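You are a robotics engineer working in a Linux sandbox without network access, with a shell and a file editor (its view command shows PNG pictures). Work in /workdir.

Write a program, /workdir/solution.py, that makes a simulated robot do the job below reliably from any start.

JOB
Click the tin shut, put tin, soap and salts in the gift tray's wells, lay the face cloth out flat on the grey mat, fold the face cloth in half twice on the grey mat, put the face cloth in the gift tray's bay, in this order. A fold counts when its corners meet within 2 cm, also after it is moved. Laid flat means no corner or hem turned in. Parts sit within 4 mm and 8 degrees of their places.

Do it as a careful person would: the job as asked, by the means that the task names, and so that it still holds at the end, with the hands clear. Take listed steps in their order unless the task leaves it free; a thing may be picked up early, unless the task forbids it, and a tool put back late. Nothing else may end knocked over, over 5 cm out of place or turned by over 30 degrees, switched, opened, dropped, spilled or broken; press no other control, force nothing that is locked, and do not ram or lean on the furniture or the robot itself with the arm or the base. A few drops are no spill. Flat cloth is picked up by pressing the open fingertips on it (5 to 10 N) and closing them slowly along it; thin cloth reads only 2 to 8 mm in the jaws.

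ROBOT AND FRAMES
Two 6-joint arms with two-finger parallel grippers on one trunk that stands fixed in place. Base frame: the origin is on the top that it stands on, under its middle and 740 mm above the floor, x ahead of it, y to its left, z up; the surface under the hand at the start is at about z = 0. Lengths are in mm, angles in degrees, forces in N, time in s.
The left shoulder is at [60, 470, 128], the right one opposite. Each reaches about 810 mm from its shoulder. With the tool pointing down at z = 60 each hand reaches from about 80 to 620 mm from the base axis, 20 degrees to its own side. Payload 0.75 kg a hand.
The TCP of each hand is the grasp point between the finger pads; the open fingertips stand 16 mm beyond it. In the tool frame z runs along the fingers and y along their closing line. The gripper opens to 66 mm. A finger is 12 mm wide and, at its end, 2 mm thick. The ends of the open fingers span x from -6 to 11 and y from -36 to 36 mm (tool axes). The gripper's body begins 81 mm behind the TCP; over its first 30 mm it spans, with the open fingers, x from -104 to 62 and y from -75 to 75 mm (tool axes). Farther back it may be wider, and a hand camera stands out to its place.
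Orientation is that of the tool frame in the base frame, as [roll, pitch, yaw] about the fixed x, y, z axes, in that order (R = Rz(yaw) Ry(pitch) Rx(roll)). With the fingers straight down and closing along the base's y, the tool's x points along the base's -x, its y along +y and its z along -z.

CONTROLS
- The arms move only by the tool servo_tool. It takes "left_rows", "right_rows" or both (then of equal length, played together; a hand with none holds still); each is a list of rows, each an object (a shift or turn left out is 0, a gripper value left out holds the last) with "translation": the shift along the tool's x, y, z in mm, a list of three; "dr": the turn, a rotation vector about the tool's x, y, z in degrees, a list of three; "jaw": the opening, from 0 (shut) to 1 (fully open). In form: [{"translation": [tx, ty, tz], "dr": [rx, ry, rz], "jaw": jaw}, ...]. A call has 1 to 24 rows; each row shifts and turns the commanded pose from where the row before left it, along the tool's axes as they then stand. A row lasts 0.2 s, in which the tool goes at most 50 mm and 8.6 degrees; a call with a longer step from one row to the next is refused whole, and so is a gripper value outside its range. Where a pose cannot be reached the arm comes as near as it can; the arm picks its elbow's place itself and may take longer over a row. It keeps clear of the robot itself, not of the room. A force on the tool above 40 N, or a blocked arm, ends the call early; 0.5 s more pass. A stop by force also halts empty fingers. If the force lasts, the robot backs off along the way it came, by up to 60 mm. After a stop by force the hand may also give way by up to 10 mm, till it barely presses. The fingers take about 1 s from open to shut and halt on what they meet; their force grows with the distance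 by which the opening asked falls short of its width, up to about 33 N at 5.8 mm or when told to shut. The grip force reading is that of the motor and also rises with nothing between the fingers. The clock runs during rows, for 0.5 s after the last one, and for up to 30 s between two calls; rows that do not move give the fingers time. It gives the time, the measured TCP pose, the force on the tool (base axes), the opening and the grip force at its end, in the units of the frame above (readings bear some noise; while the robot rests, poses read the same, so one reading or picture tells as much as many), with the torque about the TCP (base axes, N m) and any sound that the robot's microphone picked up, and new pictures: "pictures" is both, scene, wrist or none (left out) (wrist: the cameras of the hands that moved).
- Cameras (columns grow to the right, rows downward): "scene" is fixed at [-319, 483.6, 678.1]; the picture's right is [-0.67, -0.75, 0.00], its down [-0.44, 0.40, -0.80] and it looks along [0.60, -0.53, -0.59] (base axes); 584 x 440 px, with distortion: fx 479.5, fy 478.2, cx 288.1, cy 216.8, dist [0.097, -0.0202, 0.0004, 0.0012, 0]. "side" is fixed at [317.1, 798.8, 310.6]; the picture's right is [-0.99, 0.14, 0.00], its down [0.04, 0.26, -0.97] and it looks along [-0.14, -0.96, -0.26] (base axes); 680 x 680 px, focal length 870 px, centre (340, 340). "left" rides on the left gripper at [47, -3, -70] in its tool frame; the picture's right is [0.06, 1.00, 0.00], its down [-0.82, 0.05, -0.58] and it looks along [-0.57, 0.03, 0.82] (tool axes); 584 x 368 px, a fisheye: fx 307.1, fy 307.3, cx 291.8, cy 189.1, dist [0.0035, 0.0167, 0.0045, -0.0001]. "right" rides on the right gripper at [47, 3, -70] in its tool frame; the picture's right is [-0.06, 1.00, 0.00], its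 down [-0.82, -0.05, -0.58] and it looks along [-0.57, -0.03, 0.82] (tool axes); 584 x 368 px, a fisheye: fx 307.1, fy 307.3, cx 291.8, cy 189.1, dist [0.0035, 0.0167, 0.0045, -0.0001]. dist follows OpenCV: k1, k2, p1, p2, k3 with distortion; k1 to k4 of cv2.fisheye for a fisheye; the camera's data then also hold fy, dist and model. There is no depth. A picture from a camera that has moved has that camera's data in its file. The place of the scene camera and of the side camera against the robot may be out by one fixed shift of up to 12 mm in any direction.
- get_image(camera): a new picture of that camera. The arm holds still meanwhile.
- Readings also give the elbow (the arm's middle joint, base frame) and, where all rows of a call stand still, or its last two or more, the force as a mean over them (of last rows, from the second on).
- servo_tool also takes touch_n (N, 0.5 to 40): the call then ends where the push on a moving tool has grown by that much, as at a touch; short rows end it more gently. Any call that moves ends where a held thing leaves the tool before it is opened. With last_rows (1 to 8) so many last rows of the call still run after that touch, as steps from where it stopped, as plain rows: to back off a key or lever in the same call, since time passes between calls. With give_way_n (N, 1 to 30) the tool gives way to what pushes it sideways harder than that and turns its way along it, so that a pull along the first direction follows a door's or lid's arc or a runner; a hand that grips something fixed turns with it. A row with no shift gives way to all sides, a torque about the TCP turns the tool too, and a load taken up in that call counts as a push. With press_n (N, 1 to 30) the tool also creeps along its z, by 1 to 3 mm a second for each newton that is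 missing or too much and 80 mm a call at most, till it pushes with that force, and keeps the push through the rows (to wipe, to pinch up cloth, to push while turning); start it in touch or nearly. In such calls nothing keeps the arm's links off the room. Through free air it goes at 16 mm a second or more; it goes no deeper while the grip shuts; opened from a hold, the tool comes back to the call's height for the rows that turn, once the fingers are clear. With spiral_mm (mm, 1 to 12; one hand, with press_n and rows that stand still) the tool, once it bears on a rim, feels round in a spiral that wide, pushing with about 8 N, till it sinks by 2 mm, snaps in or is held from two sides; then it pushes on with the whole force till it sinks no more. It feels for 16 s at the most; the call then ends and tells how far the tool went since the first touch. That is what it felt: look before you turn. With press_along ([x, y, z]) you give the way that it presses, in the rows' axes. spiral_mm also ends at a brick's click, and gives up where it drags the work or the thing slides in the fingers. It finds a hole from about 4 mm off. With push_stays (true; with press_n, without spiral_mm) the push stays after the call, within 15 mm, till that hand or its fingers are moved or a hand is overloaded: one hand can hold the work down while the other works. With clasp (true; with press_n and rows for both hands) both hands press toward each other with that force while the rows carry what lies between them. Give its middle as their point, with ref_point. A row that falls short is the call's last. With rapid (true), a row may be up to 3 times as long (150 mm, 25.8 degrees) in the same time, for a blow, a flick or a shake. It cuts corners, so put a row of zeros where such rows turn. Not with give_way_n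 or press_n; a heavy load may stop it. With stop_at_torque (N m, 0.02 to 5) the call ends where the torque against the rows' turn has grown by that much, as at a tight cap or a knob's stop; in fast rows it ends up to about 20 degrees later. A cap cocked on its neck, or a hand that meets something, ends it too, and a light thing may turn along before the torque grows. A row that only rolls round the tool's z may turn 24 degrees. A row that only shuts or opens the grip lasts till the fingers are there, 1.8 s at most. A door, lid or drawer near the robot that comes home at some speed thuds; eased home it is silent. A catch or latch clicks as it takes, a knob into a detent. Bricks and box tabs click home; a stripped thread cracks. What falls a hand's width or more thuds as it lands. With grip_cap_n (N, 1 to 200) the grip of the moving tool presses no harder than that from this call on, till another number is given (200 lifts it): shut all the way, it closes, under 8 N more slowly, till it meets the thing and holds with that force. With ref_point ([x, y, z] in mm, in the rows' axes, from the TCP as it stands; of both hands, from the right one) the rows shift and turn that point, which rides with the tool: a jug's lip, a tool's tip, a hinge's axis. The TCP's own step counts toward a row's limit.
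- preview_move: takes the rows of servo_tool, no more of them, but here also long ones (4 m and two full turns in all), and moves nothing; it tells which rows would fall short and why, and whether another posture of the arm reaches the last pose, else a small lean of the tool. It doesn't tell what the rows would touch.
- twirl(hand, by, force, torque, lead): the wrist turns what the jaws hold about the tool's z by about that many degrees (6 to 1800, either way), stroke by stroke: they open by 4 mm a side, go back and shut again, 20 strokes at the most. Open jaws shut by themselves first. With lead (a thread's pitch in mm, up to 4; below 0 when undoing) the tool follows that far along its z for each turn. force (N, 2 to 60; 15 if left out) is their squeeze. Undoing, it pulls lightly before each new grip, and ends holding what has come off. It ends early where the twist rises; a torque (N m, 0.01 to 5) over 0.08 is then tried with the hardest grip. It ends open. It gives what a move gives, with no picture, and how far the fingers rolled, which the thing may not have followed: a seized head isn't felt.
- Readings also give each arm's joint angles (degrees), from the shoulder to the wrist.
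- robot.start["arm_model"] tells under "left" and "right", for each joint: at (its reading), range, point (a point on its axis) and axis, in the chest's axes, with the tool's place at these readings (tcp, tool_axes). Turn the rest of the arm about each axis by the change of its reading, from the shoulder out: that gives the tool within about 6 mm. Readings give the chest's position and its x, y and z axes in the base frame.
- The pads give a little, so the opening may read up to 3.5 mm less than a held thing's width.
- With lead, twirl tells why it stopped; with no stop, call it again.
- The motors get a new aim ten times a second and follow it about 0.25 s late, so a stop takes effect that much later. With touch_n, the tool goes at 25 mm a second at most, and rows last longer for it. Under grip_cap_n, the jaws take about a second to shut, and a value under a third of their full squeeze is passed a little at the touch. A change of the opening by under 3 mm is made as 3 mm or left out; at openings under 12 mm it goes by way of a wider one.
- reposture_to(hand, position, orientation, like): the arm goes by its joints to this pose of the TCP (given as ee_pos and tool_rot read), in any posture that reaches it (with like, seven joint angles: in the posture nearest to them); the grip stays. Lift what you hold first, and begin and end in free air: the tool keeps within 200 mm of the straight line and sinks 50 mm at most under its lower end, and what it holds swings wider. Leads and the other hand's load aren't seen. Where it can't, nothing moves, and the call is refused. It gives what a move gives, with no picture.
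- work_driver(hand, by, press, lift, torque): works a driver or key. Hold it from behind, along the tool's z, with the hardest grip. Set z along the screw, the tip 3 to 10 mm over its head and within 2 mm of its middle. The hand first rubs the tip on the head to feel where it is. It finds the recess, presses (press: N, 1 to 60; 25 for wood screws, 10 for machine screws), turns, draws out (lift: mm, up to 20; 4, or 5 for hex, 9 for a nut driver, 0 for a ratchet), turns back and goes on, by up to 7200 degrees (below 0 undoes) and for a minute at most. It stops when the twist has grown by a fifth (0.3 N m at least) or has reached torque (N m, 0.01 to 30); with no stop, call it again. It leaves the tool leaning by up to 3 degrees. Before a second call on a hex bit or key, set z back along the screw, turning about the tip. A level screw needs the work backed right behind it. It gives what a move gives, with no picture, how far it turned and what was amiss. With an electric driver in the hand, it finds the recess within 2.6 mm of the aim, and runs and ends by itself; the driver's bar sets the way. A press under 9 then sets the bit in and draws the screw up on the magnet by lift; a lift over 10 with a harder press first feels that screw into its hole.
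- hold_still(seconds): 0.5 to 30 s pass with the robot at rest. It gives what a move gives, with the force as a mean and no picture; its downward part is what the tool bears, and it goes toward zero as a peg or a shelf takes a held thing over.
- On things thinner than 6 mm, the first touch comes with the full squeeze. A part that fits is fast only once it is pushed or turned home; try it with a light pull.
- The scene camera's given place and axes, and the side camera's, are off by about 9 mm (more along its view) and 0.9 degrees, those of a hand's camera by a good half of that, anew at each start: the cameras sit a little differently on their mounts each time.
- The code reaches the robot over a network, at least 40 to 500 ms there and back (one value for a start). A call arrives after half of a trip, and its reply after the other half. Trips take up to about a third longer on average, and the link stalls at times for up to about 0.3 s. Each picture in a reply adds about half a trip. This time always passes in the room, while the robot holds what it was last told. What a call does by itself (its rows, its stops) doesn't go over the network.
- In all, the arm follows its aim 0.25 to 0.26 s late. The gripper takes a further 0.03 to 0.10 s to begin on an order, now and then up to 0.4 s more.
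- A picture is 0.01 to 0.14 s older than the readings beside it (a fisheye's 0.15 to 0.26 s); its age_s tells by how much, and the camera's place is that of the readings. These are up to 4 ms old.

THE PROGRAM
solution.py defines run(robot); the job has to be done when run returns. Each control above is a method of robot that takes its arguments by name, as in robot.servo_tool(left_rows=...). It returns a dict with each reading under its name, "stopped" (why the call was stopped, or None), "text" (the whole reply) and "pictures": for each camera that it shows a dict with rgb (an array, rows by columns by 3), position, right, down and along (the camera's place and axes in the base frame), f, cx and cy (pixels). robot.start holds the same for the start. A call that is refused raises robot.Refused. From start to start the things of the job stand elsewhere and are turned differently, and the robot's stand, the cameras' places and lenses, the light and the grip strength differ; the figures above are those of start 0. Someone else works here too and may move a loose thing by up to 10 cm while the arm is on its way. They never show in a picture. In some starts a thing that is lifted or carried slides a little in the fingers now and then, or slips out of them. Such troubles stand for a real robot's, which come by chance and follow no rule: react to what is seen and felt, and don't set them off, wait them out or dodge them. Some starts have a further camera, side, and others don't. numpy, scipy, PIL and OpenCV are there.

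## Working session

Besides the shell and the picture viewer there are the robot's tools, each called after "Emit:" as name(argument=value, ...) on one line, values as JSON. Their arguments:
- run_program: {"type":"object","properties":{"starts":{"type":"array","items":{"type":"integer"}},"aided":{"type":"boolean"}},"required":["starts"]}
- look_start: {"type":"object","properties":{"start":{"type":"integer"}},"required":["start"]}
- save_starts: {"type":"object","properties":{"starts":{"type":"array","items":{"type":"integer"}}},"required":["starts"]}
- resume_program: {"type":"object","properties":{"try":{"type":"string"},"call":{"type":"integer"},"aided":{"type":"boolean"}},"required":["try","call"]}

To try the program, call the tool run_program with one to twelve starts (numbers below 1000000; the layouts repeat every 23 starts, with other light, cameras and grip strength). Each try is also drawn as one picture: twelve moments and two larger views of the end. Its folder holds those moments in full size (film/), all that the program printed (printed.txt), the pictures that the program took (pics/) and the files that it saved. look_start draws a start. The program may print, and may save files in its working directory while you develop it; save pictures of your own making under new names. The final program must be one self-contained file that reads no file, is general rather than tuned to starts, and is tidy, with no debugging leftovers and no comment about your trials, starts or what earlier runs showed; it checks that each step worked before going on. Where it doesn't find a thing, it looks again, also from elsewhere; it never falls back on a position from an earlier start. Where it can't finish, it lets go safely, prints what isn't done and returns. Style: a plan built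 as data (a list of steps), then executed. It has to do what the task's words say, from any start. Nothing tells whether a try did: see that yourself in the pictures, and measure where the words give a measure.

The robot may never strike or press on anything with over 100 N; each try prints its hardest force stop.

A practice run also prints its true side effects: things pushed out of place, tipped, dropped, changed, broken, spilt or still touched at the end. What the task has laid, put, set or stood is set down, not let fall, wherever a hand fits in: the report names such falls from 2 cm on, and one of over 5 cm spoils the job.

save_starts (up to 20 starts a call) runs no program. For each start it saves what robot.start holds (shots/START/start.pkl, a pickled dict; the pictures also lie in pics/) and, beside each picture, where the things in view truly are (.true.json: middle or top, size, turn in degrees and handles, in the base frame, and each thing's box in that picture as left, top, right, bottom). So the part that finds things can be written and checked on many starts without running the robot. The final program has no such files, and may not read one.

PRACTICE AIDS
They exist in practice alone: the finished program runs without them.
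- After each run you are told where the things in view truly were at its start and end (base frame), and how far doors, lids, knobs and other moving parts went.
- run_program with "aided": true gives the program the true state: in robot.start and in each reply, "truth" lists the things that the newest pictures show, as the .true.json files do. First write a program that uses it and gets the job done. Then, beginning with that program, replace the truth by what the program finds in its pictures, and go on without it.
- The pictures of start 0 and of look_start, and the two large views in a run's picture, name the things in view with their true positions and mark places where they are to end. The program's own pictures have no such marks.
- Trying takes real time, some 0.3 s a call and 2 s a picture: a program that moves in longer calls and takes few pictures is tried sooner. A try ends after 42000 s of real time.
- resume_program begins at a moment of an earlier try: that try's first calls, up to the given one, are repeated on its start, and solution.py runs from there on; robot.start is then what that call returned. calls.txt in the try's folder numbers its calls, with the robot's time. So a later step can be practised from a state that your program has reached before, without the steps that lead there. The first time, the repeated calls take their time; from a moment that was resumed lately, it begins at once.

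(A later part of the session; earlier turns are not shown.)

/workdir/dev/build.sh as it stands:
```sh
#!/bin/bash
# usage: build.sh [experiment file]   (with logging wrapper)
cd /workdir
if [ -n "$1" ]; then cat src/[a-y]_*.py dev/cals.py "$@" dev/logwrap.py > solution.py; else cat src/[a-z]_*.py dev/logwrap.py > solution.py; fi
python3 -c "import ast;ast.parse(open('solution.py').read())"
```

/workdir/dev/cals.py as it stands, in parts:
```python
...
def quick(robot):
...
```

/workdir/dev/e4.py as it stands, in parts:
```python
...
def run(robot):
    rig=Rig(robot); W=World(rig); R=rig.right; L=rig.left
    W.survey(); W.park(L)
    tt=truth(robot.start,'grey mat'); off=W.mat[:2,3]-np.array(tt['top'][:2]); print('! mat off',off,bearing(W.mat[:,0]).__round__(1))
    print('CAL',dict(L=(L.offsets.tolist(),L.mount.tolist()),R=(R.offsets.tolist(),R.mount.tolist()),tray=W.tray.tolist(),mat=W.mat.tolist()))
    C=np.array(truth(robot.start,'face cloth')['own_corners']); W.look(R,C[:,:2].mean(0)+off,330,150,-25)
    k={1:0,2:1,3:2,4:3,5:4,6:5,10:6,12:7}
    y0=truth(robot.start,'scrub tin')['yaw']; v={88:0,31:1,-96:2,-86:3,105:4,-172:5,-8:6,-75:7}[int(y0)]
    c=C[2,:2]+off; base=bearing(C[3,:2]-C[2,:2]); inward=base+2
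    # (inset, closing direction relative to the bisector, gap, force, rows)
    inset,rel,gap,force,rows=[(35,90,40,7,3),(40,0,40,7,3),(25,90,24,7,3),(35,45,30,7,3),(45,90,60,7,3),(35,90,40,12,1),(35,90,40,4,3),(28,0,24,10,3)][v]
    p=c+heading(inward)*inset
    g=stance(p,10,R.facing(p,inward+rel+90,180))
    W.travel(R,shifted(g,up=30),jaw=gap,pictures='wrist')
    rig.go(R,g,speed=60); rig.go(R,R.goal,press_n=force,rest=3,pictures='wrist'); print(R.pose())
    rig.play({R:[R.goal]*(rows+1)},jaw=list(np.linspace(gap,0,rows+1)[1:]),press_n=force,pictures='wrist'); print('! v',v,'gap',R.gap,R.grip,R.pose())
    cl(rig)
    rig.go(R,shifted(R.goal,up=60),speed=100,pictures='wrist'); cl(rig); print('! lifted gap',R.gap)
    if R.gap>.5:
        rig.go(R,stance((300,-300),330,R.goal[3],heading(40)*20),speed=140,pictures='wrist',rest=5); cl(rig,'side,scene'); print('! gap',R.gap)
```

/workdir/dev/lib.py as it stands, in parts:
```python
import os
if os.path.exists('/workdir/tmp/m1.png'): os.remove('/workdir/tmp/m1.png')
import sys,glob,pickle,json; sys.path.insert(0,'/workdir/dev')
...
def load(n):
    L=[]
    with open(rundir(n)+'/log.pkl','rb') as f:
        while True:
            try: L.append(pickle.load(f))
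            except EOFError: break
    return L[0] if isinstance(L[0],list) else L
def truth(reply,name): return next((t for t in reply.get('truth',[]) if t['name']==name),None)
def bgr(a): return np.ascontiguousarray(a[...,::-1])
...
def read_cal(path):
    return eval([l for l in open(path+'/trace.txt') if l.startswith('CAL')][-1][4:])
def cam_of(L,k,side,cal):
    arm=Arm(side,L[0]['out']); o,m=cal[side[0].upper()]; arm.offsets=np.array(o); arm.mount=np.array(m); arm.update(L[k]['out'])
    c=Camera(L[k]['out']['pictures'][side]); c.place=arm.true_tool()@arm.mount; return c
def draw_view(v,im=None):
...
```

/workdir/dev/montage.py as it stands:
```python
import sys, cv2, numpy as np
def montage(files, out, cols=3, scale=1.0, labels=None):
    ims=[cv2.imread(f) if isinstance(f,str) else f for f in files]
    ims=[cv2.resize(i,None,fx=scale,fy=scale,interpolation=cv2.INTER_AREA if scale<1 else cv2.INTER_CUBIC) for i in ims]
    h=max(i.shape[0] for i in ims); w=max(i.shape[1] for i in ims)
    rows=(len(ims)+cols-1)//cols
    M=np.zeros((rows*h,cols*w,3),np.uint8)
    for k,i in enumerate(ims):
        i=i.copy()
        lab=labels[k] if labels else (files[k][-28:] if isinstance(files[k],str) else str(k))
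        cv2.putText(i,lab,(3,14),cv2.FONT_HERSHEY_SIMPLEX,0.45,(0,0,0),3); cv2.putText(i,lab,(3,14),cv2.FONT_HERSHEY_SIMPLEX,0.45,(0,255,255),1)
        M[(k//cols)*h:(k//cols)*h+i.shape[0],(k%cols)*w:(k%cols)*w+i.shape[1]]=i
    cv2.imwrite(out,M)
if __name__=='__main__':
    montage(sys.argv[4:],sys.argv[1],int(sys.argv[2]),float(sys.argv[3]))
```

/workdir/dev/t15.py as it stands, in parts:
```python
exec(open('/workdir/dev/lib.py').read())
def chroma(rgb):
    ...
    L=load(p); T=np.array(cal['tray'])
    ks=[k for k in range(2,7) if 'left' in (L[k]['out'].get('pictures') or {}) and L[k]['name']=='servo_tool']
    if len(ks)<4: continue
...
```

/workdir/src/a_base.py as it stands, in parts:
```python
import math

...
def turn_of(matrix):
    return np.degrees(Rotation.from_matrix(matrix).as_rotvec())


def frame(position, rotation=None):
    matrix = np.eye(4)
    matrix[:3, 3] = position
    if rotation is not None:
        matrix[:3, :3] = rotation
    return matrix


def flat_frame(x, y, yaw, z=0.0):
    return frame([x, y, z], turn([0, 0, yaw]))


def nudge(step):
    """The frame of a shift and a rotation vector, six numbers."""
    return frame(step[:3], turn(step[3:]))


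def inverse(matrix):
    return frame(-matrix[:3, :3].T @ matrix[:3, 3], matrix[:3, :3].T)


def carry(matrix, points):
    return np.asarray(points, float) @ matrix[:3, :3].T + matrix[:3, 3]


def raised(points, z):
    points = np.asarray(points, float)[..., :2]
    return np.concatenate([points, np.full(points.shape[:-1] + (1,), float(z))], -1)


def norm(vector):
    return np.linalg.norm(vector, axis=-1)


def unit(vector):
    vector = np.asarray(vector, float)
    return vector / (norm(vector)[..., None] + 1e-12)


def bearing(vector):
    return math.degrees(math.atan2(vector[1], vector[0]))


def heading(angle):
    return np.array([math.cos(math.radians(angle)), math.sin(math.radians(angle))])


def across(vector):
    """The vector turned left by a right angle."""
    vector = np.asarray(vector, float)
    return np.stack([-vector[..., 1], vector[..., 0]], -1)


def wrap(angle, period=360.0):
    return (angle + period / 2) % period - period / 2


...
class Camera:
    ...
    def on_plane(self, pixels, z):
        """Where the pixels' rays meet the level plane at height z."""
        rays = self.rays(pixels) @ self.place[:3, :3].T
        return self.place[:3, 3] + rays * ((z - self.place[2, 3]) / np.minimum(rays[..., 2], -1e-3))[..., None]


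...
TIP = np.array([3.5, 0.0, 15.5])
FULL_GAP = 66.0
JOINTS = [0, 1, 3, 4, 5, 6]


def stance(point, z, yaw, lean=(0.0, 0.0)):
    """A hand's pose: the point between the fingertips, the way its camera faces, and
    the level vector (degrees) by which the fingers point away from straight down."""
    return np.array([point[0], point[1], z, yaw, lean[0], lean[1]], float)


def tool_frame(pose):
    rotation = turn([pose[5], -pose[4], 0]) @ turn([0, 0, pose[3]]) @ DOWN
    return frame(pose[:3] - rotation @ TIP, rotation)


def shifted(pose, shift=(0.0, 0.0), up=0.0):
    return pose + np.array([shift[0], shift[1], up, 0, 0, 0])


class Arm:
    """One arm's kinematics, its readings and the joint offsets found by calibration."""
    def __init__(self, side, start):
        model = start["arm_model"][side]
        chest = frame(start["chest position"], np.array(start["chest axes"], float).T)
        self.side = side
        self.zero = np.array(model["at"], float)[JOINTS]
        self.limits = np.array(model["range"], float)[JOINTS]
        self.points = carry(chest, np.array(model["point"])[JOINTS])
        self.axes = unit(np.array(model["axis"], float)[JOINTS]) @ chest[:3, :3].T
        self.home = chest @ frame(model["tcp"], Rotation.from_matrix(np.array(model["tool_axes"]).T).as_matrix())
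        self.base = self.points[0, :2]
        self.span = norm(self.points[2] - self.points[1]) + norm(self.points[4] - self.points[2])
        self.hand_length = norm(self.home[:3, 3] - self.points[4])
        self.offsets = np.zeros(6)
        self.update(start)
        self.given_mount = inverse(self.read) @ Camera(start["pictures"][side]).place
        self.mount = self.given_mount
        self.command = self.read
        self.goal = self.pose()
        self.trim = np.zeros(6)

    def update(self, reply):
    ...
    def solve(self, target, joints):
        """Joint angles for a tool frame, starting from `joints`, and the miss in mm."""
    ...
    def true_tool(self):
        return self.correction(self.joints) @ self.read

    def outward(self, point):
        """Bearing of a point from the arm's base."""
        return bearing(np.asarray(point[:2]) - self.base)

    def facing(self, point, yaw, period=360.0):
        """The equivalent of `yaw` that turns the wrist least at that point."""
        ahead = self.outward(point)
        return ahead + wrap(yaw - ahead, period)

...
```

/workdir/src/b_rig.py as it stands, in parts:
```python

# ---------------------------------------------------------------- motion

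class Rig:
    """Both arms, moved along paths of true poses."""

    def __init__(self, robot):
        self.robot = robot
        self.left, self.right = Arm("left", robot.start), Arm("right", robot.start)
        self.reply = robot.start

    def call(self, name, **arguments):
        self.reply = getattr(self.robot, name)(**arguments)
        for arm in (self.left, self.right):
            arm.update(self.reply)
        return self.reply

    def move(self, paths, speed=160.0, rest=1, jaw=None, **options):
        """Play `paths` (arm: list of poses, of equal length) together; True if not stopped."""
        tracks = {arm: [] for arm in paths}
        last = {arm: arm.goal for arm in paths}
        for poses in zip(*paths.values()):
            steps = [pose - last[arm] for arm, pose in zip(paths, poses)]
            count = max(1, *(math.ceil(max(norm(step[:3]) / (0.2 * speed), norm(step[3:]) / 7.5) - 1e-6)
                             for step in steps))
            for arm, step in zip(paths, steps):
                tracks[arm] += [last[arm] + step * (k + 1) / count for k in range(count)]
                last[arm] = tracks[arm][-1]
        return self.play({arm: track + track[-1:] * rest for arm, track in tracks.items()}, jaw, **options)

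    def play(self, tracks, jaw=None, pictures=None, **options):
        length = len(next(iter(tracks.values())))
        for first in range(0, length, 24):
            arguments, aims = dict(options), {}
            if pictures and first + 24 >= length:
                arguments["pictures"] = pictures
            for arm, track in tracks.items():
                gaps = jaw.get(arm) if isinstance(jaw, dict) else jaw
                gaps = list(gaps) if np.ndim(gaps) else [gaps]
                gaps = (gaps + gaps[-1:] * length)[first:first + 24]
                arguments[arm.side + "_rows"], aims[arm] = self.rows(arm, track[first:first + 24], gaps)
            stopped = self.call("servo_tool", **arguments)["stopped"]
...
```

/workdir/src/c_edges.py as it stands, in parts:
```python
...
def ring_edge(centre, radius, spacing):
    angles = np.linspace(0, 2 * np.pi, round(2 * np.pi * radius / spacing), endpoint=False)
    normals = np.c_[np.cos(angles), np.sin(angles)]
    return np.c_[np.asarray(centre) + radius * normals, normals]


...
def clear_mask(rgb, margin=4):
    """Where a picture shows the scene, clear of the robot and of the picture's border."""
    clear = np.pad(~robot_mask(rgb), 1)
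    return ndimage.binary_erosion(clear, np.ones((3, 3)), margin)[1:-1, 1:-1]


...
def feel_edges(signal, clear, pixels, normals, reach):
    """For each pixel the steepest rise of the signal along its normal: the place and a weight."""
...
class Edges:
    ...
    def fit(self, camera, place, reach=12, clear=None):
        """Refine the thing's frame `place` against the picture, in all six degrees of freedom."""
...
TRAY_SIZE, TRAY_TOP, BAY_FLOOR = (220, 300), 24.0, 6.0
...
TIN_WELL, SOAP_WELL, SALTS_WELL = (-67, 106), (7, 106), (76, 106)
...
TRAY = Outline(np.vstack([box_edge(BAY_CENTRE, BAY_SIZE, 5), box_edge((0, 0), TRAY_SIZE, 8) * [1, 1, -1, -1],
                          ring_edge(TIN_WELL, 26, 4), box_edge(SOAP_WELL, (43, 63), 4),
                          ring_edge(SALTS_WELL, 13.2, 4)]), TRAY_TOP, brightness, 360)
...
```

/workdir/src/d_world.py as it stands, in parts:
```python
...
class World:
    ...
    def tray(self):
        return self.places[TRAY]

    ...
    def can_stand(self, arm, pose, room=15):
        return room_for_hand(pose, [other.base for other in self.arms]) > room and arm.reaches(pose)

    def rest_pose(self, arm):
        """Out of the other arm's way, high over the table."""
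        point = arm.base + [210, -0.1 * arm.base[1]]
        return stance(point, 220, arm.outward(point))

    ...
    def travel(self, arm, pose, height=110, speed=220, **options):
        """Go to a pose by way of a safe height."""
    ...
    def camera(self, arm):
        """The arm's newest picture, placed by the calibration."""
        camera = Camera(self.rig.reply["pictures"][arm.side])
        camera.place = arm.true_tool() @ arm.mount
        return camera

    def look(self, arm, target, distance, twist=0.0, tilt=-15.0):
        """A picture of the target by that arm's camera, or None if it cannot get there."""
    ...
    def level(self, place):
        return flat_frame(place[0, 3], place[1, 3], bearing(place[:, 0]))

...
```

```bash
cd /workdir && cat > src/f_parts_view.py <<'E'


# ---------------------------------------------------------------- tin, lid, soap and salts in pictures

def tints(rgb, blur=0.9):
    """Redness, blueness and brightness (logarithmic) against the wood in the picture."""
    red, green, blue = np.moveaxis(np.log(cv2.GaussianBlur(rgb.astype(np.float32), (0, 0), blur) + 8), -1, 0)
    channels = np.array([red - green, blue - green, green])
    wood = (channels[1] < -0.17) & (channels[0] > 0.05) & (green > 4.2)
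    return channels - (np.median(channels[:, wood], 1) if wood.sum() > 500 else np.array([0.18, -0.35, 5.2]))[:, None, None]


def ramp(values, low, high):
    return np.clip((values - low) / (high - low), 0, 1)


def is_teal(rgb):
    red, _, _ = tints(rgb)
    return ramp(-red, 0.1, 0.8)


def is_yellow(rgb):
    red, blue, light = tints(rgb)
    return ramp(-red - 0.25 * blue - 0.7 * np.maximum(blue, 0), 0.02, 0.14) * ramp(red, -0.45, -0.3) * ramp(light, -0.9, -0.6)


def is_scrub(rgb):
    red, blue, _ = tints(rgb)
    light = cv2.medianBlur(tints(rgb)[2].astype(np.float32), 5)
    return ramp(blue, 0.02, 0.26) * ramp(light, -0.15, 0.02) * ramp(-red, -0.15, -0.05) * ramp(red, -0.45, -0.3)


def is_lilac(rgb):
    red, blue, light = tints(rgb)
    return ramp(blue, 0.04, 0.38) * ramp(red, -0.19, -0.13) * ramp(-red, -0.2, -0.1) * ramp(light, -1.2, -0.9)


def cylinder(radius, bottom, top):
    return np.vstack([raised(ring_edge((0, 0), radius, radius / 8), z) for z in (bottom, top)])


def rounded_box(size, radius):
    ways = unit(np.array([way for way in np.ndindex(5, 5, 5) if max(way) == 4 or min(way) == 0]) - 2.0)
    inner = np.asarray(size) / 2 - radius
    corners = np.vstack([ways[(ways * signs >= 0).all(1)] * radius + inner * signs
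                         for signs in 2 * np.array(list(np.ndindex(2, 2, 2))) - 1])
    return corners + [0, 0, size[2] / 2]


class Part:
    """A small thing of one colour. Its frame stands on the middle of its foot; the jaws take it across x."""

    def __init__(self, name, size, solid, colour, round_=True):
        self.name, self.solid, self.colour, self.round = name, solid, colour, round_
        self.width, self.length, self.height = size

    def shadow(self, camera, place):
        """The pixels that the coloured solid covers."""
        mask = np.zeros(camera.rgb.shape[:2], np.uint8)
        hull = cv2.convexHull(np.round(8 * camera.pixels(carry(place, self.solid))).astype(np.int32))
        return cv2.fillConvexPoly(mask, hull, 1, shift=3) > 0

    def rim(self, camera, place):
        """Points of the solid on its outline in the picture, with the outward normals there."""
        pixels = camera.pixels(carry(place, self.solid))
        order = cv2.convexHull(pixels.astype(np.float32), returnPoints=False)[:, 0]
        order = np.r_[order, order[0]]
        sides = np.diff(pixels[order], axis=0)
        along = np.r_[0, np.cumsum(norm(sides))]
        marks = (np.arange(90) + 0.5) * along[-1] / 90
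        points = np.stack([np.interp(marks, along, values) for values in self.solid[order].T], -1)
        return points, -across(unit(sides))[np.searchsorted(along, marks) - 1]

    def refine(self, camera, signal, clear, place_of, slack, reach=12):
        """Fit the numbers that `place_of` turns into a frame; the frame, and its overlap with the colour."""
        values, falling = np.zeros(len(slack)), cv2.GaussianBlur(-60 * signal.astype(np.float32), (0, 0), 0.8)
        for span in [span for span in (24, 12, 8, 5, 3, 2) if span <= reach]:
            points, normals = self.rim(camera, place_of(values))
            found, weights = feel_edges(falling, clear, camera.pixels(carry(place_of(values), points)), normals, span)
            values = least_squares(
                lambda v: np.r_[weights * ((camera.pixels(carry(place_of(v), points)) - found) * normals).sum(1), v / slack],
                values, loss="cauchy", f_scale=span / 4, max_nfev=12).x
        inside = self.shadow(camera, place_of(values))
        around = ndimage.binary_dilation(inside, iterations=max(3, round(0.12 * math.sqrt(inside.sum())))) & ~inside
        if (inside & clear).sum() < 0.45 * max(inside.sum(), 100) or not (around & clear).any():
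            return place_of(values), 0.0
        return place_of(values), float((signal[inside & clear] > 0.5).mean() - (signal[around & clear] > 0.5).mean())

    def standing(self, camera, signal, clear, place, reach=12):
        return self.refine(camera, signal, clear, lambda v: place @ flat_frame(v[0], v[1], v[2]),
                           np.array([30, 30, 0.01 if self.round else 30]), reach)

    def find(self, camera, tray, ground):
        """The best frame in the picture and its overlap; `ground` gives the height to stand on, in the tray's frame."""
        signal, clear = self.colour(camera.rgb), clear_mask(camera.rgb, 2)
        labels, _ = ndimage.label(ndimage.binary_opening((signal > 0.5) & clear, np.ones((3, 3))))
        sizes = np.bincount(labels.ravel())[1:]
        local = copy.copy(camera)
        local.place = inverse(tray) @ camera.place
        best = (None, 0.0)
        for label in np.argsort(-sizes)[:8]:
            pixels = np.argwhere(labels == label + 1)[:, ::-1]
            points = local.on_plane(pixels, BAY_FLOOR + self.solid[:, 2].mean())[:, :2]
            first, second, angle = (lambda box: (*box[1], box[2]))(cv2.minAreaRect(points.astype(np.float32)))
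            point = points.mean(0)
            place = flat_frame(*point, angle + 90 * (first > second), ground(self, point))
            if not 0.3 < len(pixels) / max(self.shadow(local, place).sum(), 60) < 1.8:
                continue
            place, overlap = self.standing(local, signal, clear, place, 24 if len(pixels) > 5000 else 12)
            if overlap > best[1]:
                best = (place, overlap)
        return best


LID = Part("the lid", (52, 52, 12.5), cylinder(26, 0, 12.3), is_teal)
TIN = Part("the tin", (50, 50, 34), cylinder(23.5, 33, 33.1), is_scrub)
SOAP = Part("the soap", (40, 60, 28), rounded_box((40, 60, 28), 4), is_yellow, round_=False)
SALTS = Part("the salts", (25, 25, 62), cylinder(12.5, 0, 50), is_lilac)
E
sed -i 's/^import math$/import copy\nimport math/' src/a_base.py
cat > dev/t16.py <<'E'
exec(open('/workdir/dev/lib.py').read())
import time
ims=[];labs=[]; N={LID:'tin lid',TIN:'scrub tin',SOAP:'soap bar',SALTS:'bath salt tube'}; res={p:[] for p in N}
for p in sorted(glob.glob('/workdir/runs/00[57]_*')):
    try: cal=read_cal(p)
    except Exception: continue
    L=load(p); T=np.array(cal['tray'])
    ks=[k for k in range(2,7) if 'left' in (L[k]['out'].get('pictures') or {}) and L[k]['name']=='servo_tool']
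    if len(ks)<4: continue
    for k in ks:
        c=cam_of(L,k,'left',cal); fit=TRAY.fit(c,T,8); Th=c.place@fit.local; im=bgr(c.rgb).copy(); row=[]
        for part,nom in zip(N,((-48,-85),(-50,12),(48,-82),(50,14))):
            t0=time.time(); pl,ov=part.find(c,Th,lambda p,q:6)
            if pl is None: row.append('   --  '); continue
            d=pl[:2,3]-nom; row.append('%5.1f %5.1f %s ov%.2f'%(*d,'' if part.round else '%.1f'%wrap(bearing(pl[:,0]),180),ov))
            if norm(d)<8: res[part].append(np.r_[d,ov])
            pts,_=part.rim(c,Th@pl)
            for x,y in c.pixels(carry(Th@pl,pts)): cv2.circle(im,(int(round(x)),int(round(y))),0,(0,0,255))
        if p[-2:] in('t1','t2','t4','t9'): print(p[-9:],k,' | '.join(row))
        if k in (4,5) and p[-2:] in('t1','t2','t4'): ims.append(im); labs.append(p[-3:])
for part,r in res.items(): r=np.array(r); print(part.name,len(r),r.mean(0),r.std(0))
montage(ims,'/workdir/tmp/m1.png',3,1,labs)
E
time python3 dev/t16.py
```

```text
05_start1 2  -1.2  -1.6  ov0.40 |  -0.1   0.1  ov0.91 |  -0.1  -1.2 -8.9 ov0.93 |    --  
05_start1 3   0.0  -1.3  ov0.90 |   0.6   0.1  ov0.95 |   0.6  -0.8 -7.8 ov0.92 |   1.1   0.7  ov0.45
05_start1 4  -0.4  -2.3  ov0.88 |  -0.7  -0.7  ov0.81 |   0.2  -1.5 -7.4 ov0.91 |   0.5  -0.9  ov0.64
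05_start1 5   1.5   1.3  ov0.88 |  -0.9  -0.1  ov0.89 |  -0.4  -0.6 -8.1 ov0.82 |  -0.7   0.1  ov0.55
05_start1 6  -0.2  -0.4  ov0.92 |  -0.1   0.8  ov0.92 |   0.7   0.1 -8.3 ov0.95 |   0.8   1.3  ov0.50
05_start2 2   0.8  -0.5  ov0.89 |  -0.3   0.7  ov0.86 |   1.6   0.2 -7.4 ov0.95 | 252.8 -410.9  ov0.58
05_start2 3  -0.1  -0.8  ov0.91 |   0.2   0.6  ov0.88 |   1.0  -0.3 -7.6 ov0.96 | -553.2 405.7  ov0.48
05_start2 4   0.9  -1.9  ov0.92 |   0.5  -0.2  ov0.83 |   1.2  -0.8 -7.6 ov0.90 |   1.7  -0.1  ov0.69
05_start2 5   0.5   2.5  ov0.85 |  -0.6  -1.2  ov0.90 |   0.4  -1.6 -7.3 ov0.90 |   0.3  -1.3  ov0.64
05_start2 6  -1.9  -1.0  ov0.92 |  -0.7   0.6  ov0.95 |  -0.1  -0.3 -7.9 ov0.97 |  -0.2   1.0  ov0.34
05_start4 2  -1.4  -1.3  ov0.88 |   0.2   1.4  ov0.78 |  -0.4  -1.1 -7.8 ov0.93 |  56.1 530.4  ov0.35
05_start4 3  -1.3  -0.8  ov0.91 |  -0.5  -0.6  ov0.79 |  -0.2  -0.8 -8.4 ov0.95 | 120.8 -195.0  ov0.34
05_start4 4   0.4  -0.1  ov0.94 |   0.6   0.8  ov0.85 |   0.3   0.3 -8.0 ov0.95 |   0.6   1.1  ov0.70
05_start4 5   0.9  -1.2  ov0.77 |   0.8  -0.2  ov0.82 |   0.8  -1.4 -7.0 ov0.86 |   1.7  -0.1  ov0.77
05_start4 6  -1.1  -1.9  ov0.88 |  -0.4  -0.4  ov0.92 |   0.5  -1.8 -7.6 ov0.85 |   0.5  -1.1  ov0.40
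07_start9 2  -1.5  -1.8  ov0.87 |  -1.0   1.3  ov0.72 |   0.2  -2.6 -10.0 ov0.93 | -231.2 502.7  ov0.09
07_start9 3  -1.2  -1.7  ov0.89 |  -0.6   1.6  ov0.74 |   0.6  -3.0 -8.3 ov0.95 | 245.5 -28.8  ov0.26
07_start9 4  -1.7  -1.2  ov0.50 |  -0.5  -0.1  ov0.90 |  -0.5  -0.3 -8.0 ov0.97 |  -0.3   0.5  ov0.59
07_start9 5   0.1  -0.7  ov0.96 |   0.8   0.6  ov0.82 |  10.2 -11.6 82.3 ov0.47 |   1.6   0.9  ov0.76
07_start9 6  -0.7  -2.2  ov0.70 |  -0.4  -0.2  ov0.93 |   1.0  -1.7 -7.6 ov0.89 |   1.9  -0.8  ov0.51
the lid 60 [-0.55 -0.97  0.88] [1.01 1.06 0.09]
the tin 60 [-0.14  0.02  0.86] [0.58 0.73 0.07]
the soap 56 [ 0.41 -0.88  0.92] [0.56 0.78 0.04]
the salts 39 [0.79 0.2  0.57] [0.82 0.84 0.13]
real	0m20.127s
user	0m19.725s
sys	0m0.630s
```

View /workdir/tmp/m1.png

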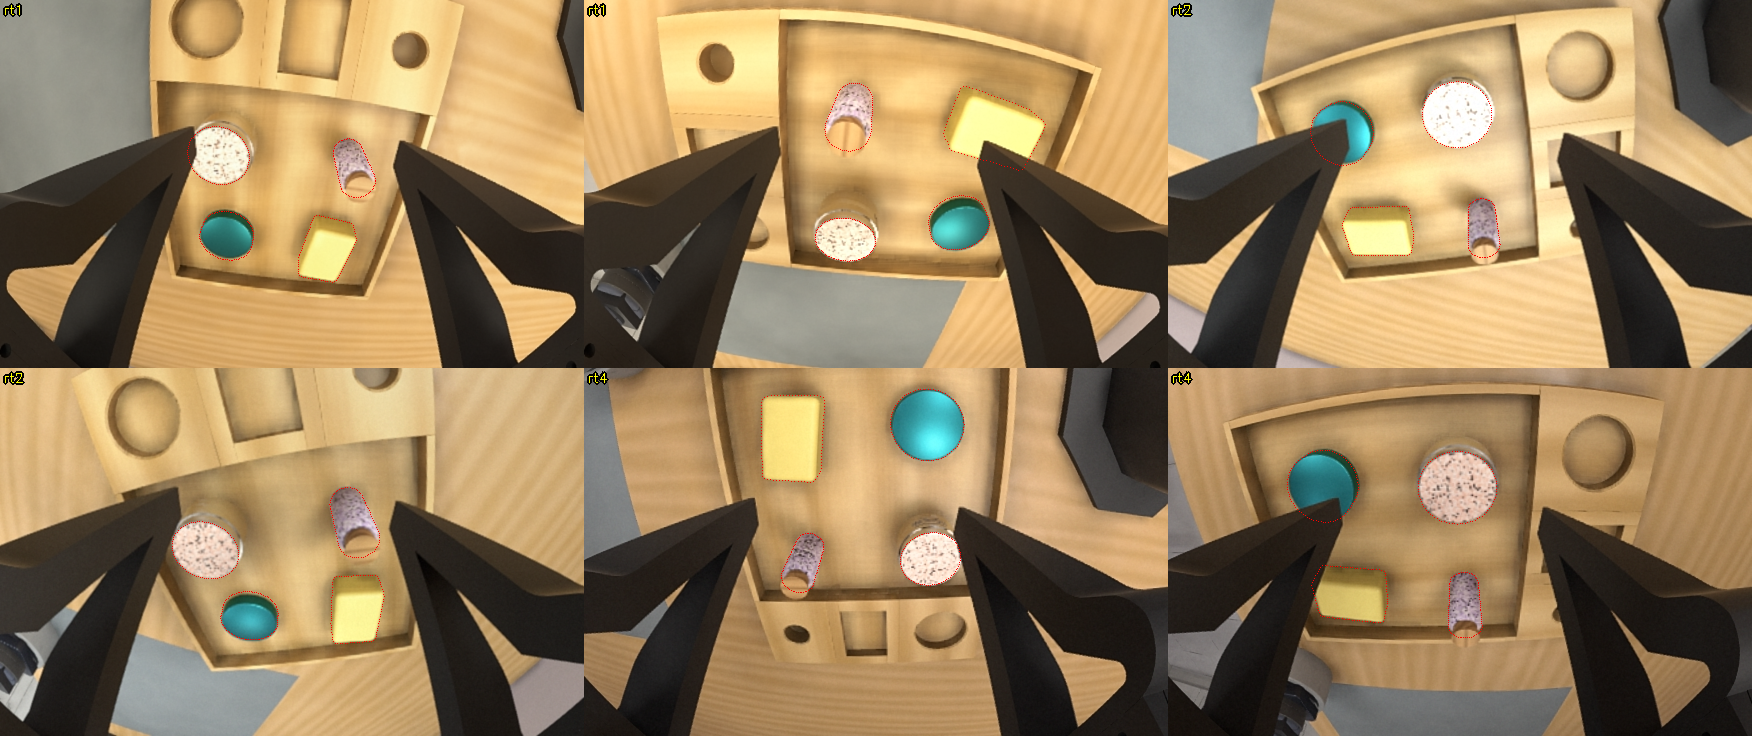

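```bash
cd /workdir && python3 - <<'E'
import re
p='src/a_base.py'; s=open(p).read()
s=s.replace("JOINTS = [0, 1, 3, 4, 5, 6]\n","JOINTS = [0, 1, 3, 4, 5, 6]\nJOINT_LAG = np.array([0.18, 0.55, 0.38, 0.14, 0.18, 0.18])\n")
s=s.replace("""        self.command = self.read
        self.goal = self.pose()
        self.trim = np.zeros(6)
""","""        self.goal = self.pose()
        self.drift = np.zeros(6)
""")
open(p,'w').write(s)
open('src/b_rig.py','w').write('''

# ---------------------------------------------------------------- motion

class Rig:
    """Both arms, moved along paths of true poses."""

    def __init__(self, robot):
        self.robot = robot
        self.left, self.right = Arm("left", robot.start), Arm("right", robot.start)
        self.reply = robot.start

    def call(self, name, **arguments):
        self.reply = getattr(self.robot, name)(**arguments)
        for arm in (self.left, self.right):
            arm.update(self.reply)
        return self.reply

    def move(self, paths, speed=160.0, rest=1, jaw=None, **options):
        """Play `paths` (arm: list of poses, of equal length) together; True if not stopped."""
        tracks = {arm: [] for arm in paths}
        last = {arm: arm.goal for arm in paths}
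        for poses in zip(*paths.values()):
            steps = [pose - last[arm] for arm, pose in zip(paths, poses)]
            count = max(1, *(math.ceil(max(norm(step[:3]) / (0.2 * speed), norm(step[3:]) / 7.0) - 1e-6)
                             for step in steps))
            for arm, step in zip(paths, steps):
                tracks[arm] += [last[arm] + step * (k + 1) / count for k in range(count)]
                last[arm] = tracks[arm][-1]
        return self.play({arm: track + track[-1:] * rest for arm, track in tracks.items()}, jaw, **options)

    def go(self, arm, *poses, **options):
        return self.move({arm: poses}, **options)

    def settle(self, arm, pose, within=0.7, tries=5, **options):
        """Go to a pose and correct what the joints' friction leaves over."""
        for _ in range(tries):
            self.go(arm, pose, speed=60, **options)
            miss = arm.pose() - pose
            if norm(miss[:2]) < within and abs(miss[2]) < 2 * within:
                break

    def stay(self, arms, count=1, jaw=None, **options):
        """Rows that stand still: to work the jaws, to press, or for a picture."""
        return self.play({arm: [None] * count for arm in arms}, jaw, **options)

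    def play(self, tracks, jaw=None, pictures=None, **options):
        length = len(next(iter(tracks.values())))
        for first in range(0, length, 24):
            arguments = dict(options)
            if pictures and first + 24 >= length:
                arguments["pictures"] = pictures
            for arm, track in tracks.items():
                gaps = jaw.get(arm) if isinstance(jaw, dict) else jaw
                gaps = list(gaps) if np.ndim(gaps) else [gaps]
                gaps = (gaps + gaps[-1:] * length)[first:first + 24]
                arguments[arm.side + "_rows"] = self.rows(arm, track[first:first + 24], gaps)
            stopped = self.call("servo_tool", **arguments)["stopped"]
            if stopped or "press_n" in options:
                for arm in tracks:
                    arm.goal = arm.pose()
            if stopped:
                return False
        return True

    @staticmethod
    def rows(arm, track, gaps):
        """Rows that take the arm through true poses (None stands still), leading each joint by its lag."""
        joints, _ = arm.solve(arm.read, arm.joints)
        rows, command = [], arm.tool(joints + arm.drift * JOINT_LAG)
        for pose, gap in zip(track, gaps):
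            shift = spin = np.zeros(3)
            if pose is not None:
                wanted = arm.solve(tool_frame(pose), joints + arm.offsets)[0] - arm.offsets
                arm.drift = np.clip(arm.drift + (wanted - joints) / 0.12, -1, 1)
                joints, arm.goal = wanted, pose
                step = inverse(command) @ arm.tool(joints + arm.drift * JOINT_LAG)
                shift, spin = (part * min(1.0, most / (norm(part) + 1e-9))
                               for part, most in ((step[:3, 3], 49.5), (turn_of(step[:3, :3]), 8.5)))
                command = command @ nudge(np.r_[shift, spin])
            rows.append({"translation": shift.tolist(), "dr": spin.tolist()})
            if gap is not None:
                rows[-1]["jaw"] = float(np.clip(gap / FULL_GAP, 0, 1))
        return rows
''')
p='src/f_parts_view.py'; s=open(p).read()
s=s.replace('''    def __init__(self, name, size, solid, colour, round_=True):
        self.name, self.solid, self.colour, self.round = name, solid, colour, round_
        self.width, self.length, self.height = size

    def shadow(self, camera, place):
        """The pixels that the coloured solid covers."""
        mask = np.zeros(camera.rgb.shape[:2], np.uint8)
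        hull = cv2.convexHull(np.round(8 * camera.pixels(carry(place, self.solid))).astype(np.int32))
        return cv2.fillConvexPoly(mask, hull, 1, shift=3) > 0
''','''    def __init__(self, name, size, grip_height, solid, colour, cap=None):
        self.name, self.grip_height, self.solid, self.colour, self.cap = name, grip_height, solid, colour, cap
        self.width, self.length, self.height = size
        self.round = self.width == self.length

    def uncapped(self, camera, place, clear):
        return clear if self.cap is None else clear & ~cover(camera, carry(place, self.cap))
''')
s=s.replace("self.shadow(camera, place_of(values))","cover(camera, carry(place_of(values), self.solid))").replace("self.shadow(local, place)","cover(local, carry(place, self.solid))")
s=s.replace("found, weights = feel_edges(falling, clear, camera.pixels(carry(place_of(values), points)), normals, span)",
"found, weights = feel_edges(falling, self.uncapped(camera, place_of(values), clear),\n                                        camera.pixels(carry(place_of(values), points)), normals, span)")
s=s.replace("        around = ndimage.binary_dilation(inside,","        clear = self.uncapped(camera, place_of(values), clear)\n        around = ndimage.binary_dilation(inside,")
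s=s.replace("< 0.45 * max(inside.sum(), 100)","< 0.3 * max(inside.sum(), 200)")
s=s.replace('''class Part:''','''def cover(camera, points):
    """The pixels that the convex solid of these points covers."""
    hull = cv2.convexHull(np.round(8 * camera.pixels(points)).astype(np.int32))
    return cv2.fillConvexPoly(np.zeros(camera.rgb.shape[:2], np.uint8), hull, 1, shift=3) > 0


class Part:''')
s=s[:s.index('LID = Part')]+'''LID = Part("the lid", (52, 52, 12.5), 2.5, cylinder(26, 0, 12.3), is_teal)
TIN = Part("the tin", (50, 50, 34), 20, cylinder(23.5, 33, 33.1), is_scrub)
SHUT_TIN = Part("the shut tin", (52, 52, 36), 20, cylinder(26, 23.7, 36), is_teal)
SOAP = Part("the soap", (40, 60, 28), 17, rounded_box((40, 60, 28), 4), is_yellow)
SALTS = Part("the salts", (25, 25, 62), 28, cylinder(12.5, 0, 52), is_lilac, cylinder(12.5, 51, 63))
'''
open(p,'w').write(s)
E
cat > dev/e8.py <<'E'

def tray_in(W,cam):
    clear=clear_mask(cam.rgb)
    fit=max((TRAY.fit(cam,W.tray,r,clear) for r in (8,24)),key=lambda f:f.agreed); T=cam.place@fit.local
    d=inverse(W.tray)@T; print('   tray',fit.agreed,'%.2f'%fit.share,d[:3,3],turn_of(d[:3,:3]))
    return T if fit.agreed>40 and fit.share>.5 else W.tray
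def tr(rig,name):
    t=truth(rig.reply,name)
    if t: print('   truth',name,t['centre'],t['yaw'],t['tilt'],t['foot_top_z'])
def best_yaw(W,arm,p,z,yaws):
    c=[stance(p,z,arm.facing(p,y)) for y in yaws]; c=[q for q in c if W.can_stand(arm,q,25)]
    return min(c,key=lambda q:abs(q[3]-arm.outward(p)))
def hover(W,arm,part,place):
    yaws=[arm.outward(place[:2,3])+30*k for k in range(12)] if part.round else [bearing(place[:,1]),bearing(-place[:,1])]
    return best_yaw(W,arm,place[:2,3],place[2,3]+part.grip_height,yaws)
def locate(W,arm,part,guess):
    place=W.tray@flat_frame(*guess)
    for k in range(4):
        g=hover(W,arm,part,place); h=shifted(g,-heading(g[3])*0,up=part.height-part.grip_height+30); h[2]=max(h[2],80)
        W.travel(arm,h,height=95,jaw=FULL_GAP,rest=2,pictures='wrist'); cam=W.camera(arm); T=tray_in(W,cam)
        loc,ov=part.find(cam,T,lambda p,q:BAY_FLOOR); print('   found',part.name,None if loc is None else (loc[:2,3],round(bearing(loc[:,0]),1)),'%.2f'%ov)
        if loc is None: print('! not found',part.name); return None
        new=W.level(T@loc); new[2,3]=(T@loc)[2,3]; far=norm(new[:2,3]-place[:2,3]); place=new
        if far<8: return place,loc
        print('! moved',part.name,round(far))
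def pick(W,arm,part,guess):
    rig=W.rig; place,loc=locate(W,arm,part,guess); g=hover(W,arm,part,place); top=part.height-part.grip_height
    rig.settle(arm,shifted(g,up=top+8),1.5,2); rig.stay([arm],pictures='wrist'); cam=W.camera(arm); T=tray_in(W,cam)
    l2,ov=part.find(cam,T,lambda p,q:BAY_FLOOR); print('   again',None if l2 is None else (l2[:2,3],(T@l2)[:3,3]-place[:3,3]),ov)
    if l2 is None or norm(l2[:2,3]-loc[:2,3])>5: print('! moved late',part.name); return pick(W,arm,part,guess if l2 is None else (*l2[:2,3],bearing(l2[:,0]),6))
    rig.go(arm,shifted(g,up=5),speed=60); print('   miss',arm.pose()-shifted(g,up=5)); rig.settle(arm,g,0.8,3); print('   miss',arm.pose()-g)
    rig.stay([arm],2,jaw=0,pictures='wrist'); print('   miss',arm.pose()-g,'gap',arm.gap)
    tool=arm.true_tool(); held=inverse(tool)@place; print('   held',held[:3,3]); held[1,3]=0
    return held,arm.pose()[3]
def put(W,arm,part,held,target,rim,yaws,force,spiral=0):
    """target: tray-frame xy; rim: height of the rim"""
    rig=W.rig; off=held[:3,3]-TIP
    def pose(T,z):
        p=carry(T,np.r_[target,z]); q=best_yaw(W,arm,p,p[2],yaws); q[:3]-=tool_frame(q)[:3,:3]@off; return q
    rig.go(arm,shifted(arm.goal,up=max(rim,24)+10-6),speed=80,rest=0)
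    up=pose(W.tray,76 if part is not SALTS else 52); rig.go(arm,np.r_[arm.goal[:2],up[2],arm.goal[3:]],up,speed=110,rest=0)
    rig.go(arm,pose(W.tray,rim+18),speed=80,rest=2,pictures='wrist'); print('   gap',arm.gap); T=tray_in(W,W.camera(arm))
    rig.go(arm,pose(T,rim+9),speed=60); print('   miss',arm.pose()-arm.goal)
    rig.go(arm,pose(T,rim+5),speed=60); print('   miss',arm.pose()-arm.goal)
    rig.settle(arm,pose(T,rim+2),.5,4); print('   miss',arm.pose()-arm.goal); a=arm.goal
    rig.stay([arm],pictures='wrist')
    rig.stay([arm],8,press_n=4,pictures='wrist'); d=arm.pose()-a; print('! %s sank %.1f'%(part.name,-d[2]-2),d[:2])
    if force: 
        rig.stay([arm],10,press_n=force,pictures='wrist'); d=arm.pose()-a; print('! pressed %.1f'%(-d[2]-2),d[:2],'click' in rig.reply['text'])
    elif -d[2]-2<5:
        rig.stay([arm],4,press_n=8,spiral_mm=4,pictures='wrist'); d=arm.pose()-a; print('! spiral %.1f'%(-d[2]-2),d[:2])
    rig.go(arm,shifted(arm.goal,up=1),speed=60); print('   relieved',arm.pose()-a)
    rig.stay([arm],1,jaw=min(part.width+12,66)); print('   opened',arm.pose()-a)
    rig.go(arm,shifted(arm.goal,up=60),speed=100,rest=2,pictures='wrist'); print('   miss',arm.pose()-arm.goal)
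def run(robot):
    s,rig,W,L,R=quick(robot); rig.move({arm:[W.rest_pose(arm)] for arm in W.arms},speed=220,jaw=FULL_GAP)
    ty=bearing(W.tray[:,0]); any_=lambda y:[y+30*k for k in range(12)]
    _,tin=locate(W,L,TIN,(-50,12,0,6))
    held,y=pick(W,L,LID,(-48,-85,0,6)); put(W,L,LID,held,tin[:2,3],40,any_(y),27); tr(rig,'tin lid'); tr(rig,'scrub tin')
    held,y=pick(W,L,SHUT_TIN,(*tin[:2,3],0,6)); put(W,L,SHUT_TIN,held,TIN_WELL,24,any_(y),0); tr(rig,'scrub tin')
    held,y=pick(W,L,SOAP,(48,-82,-8,6)); put(W,L,SOAP,held,SOAP_WELL,24,[ty+90,ty-90],0); tr(rig,'soap bar')
    held,y=pick(W,L,SALTS,(50,14,0,6)); put(W,L,SALTS,held,SALTS_WELL,24,any_(y),0); tr(rig,'bath salt tube')
    W.look(L,W.tray[:2,3],260,150,-10)
E
dev/build.sh dev/e8.py
```

```text
(no output)
```

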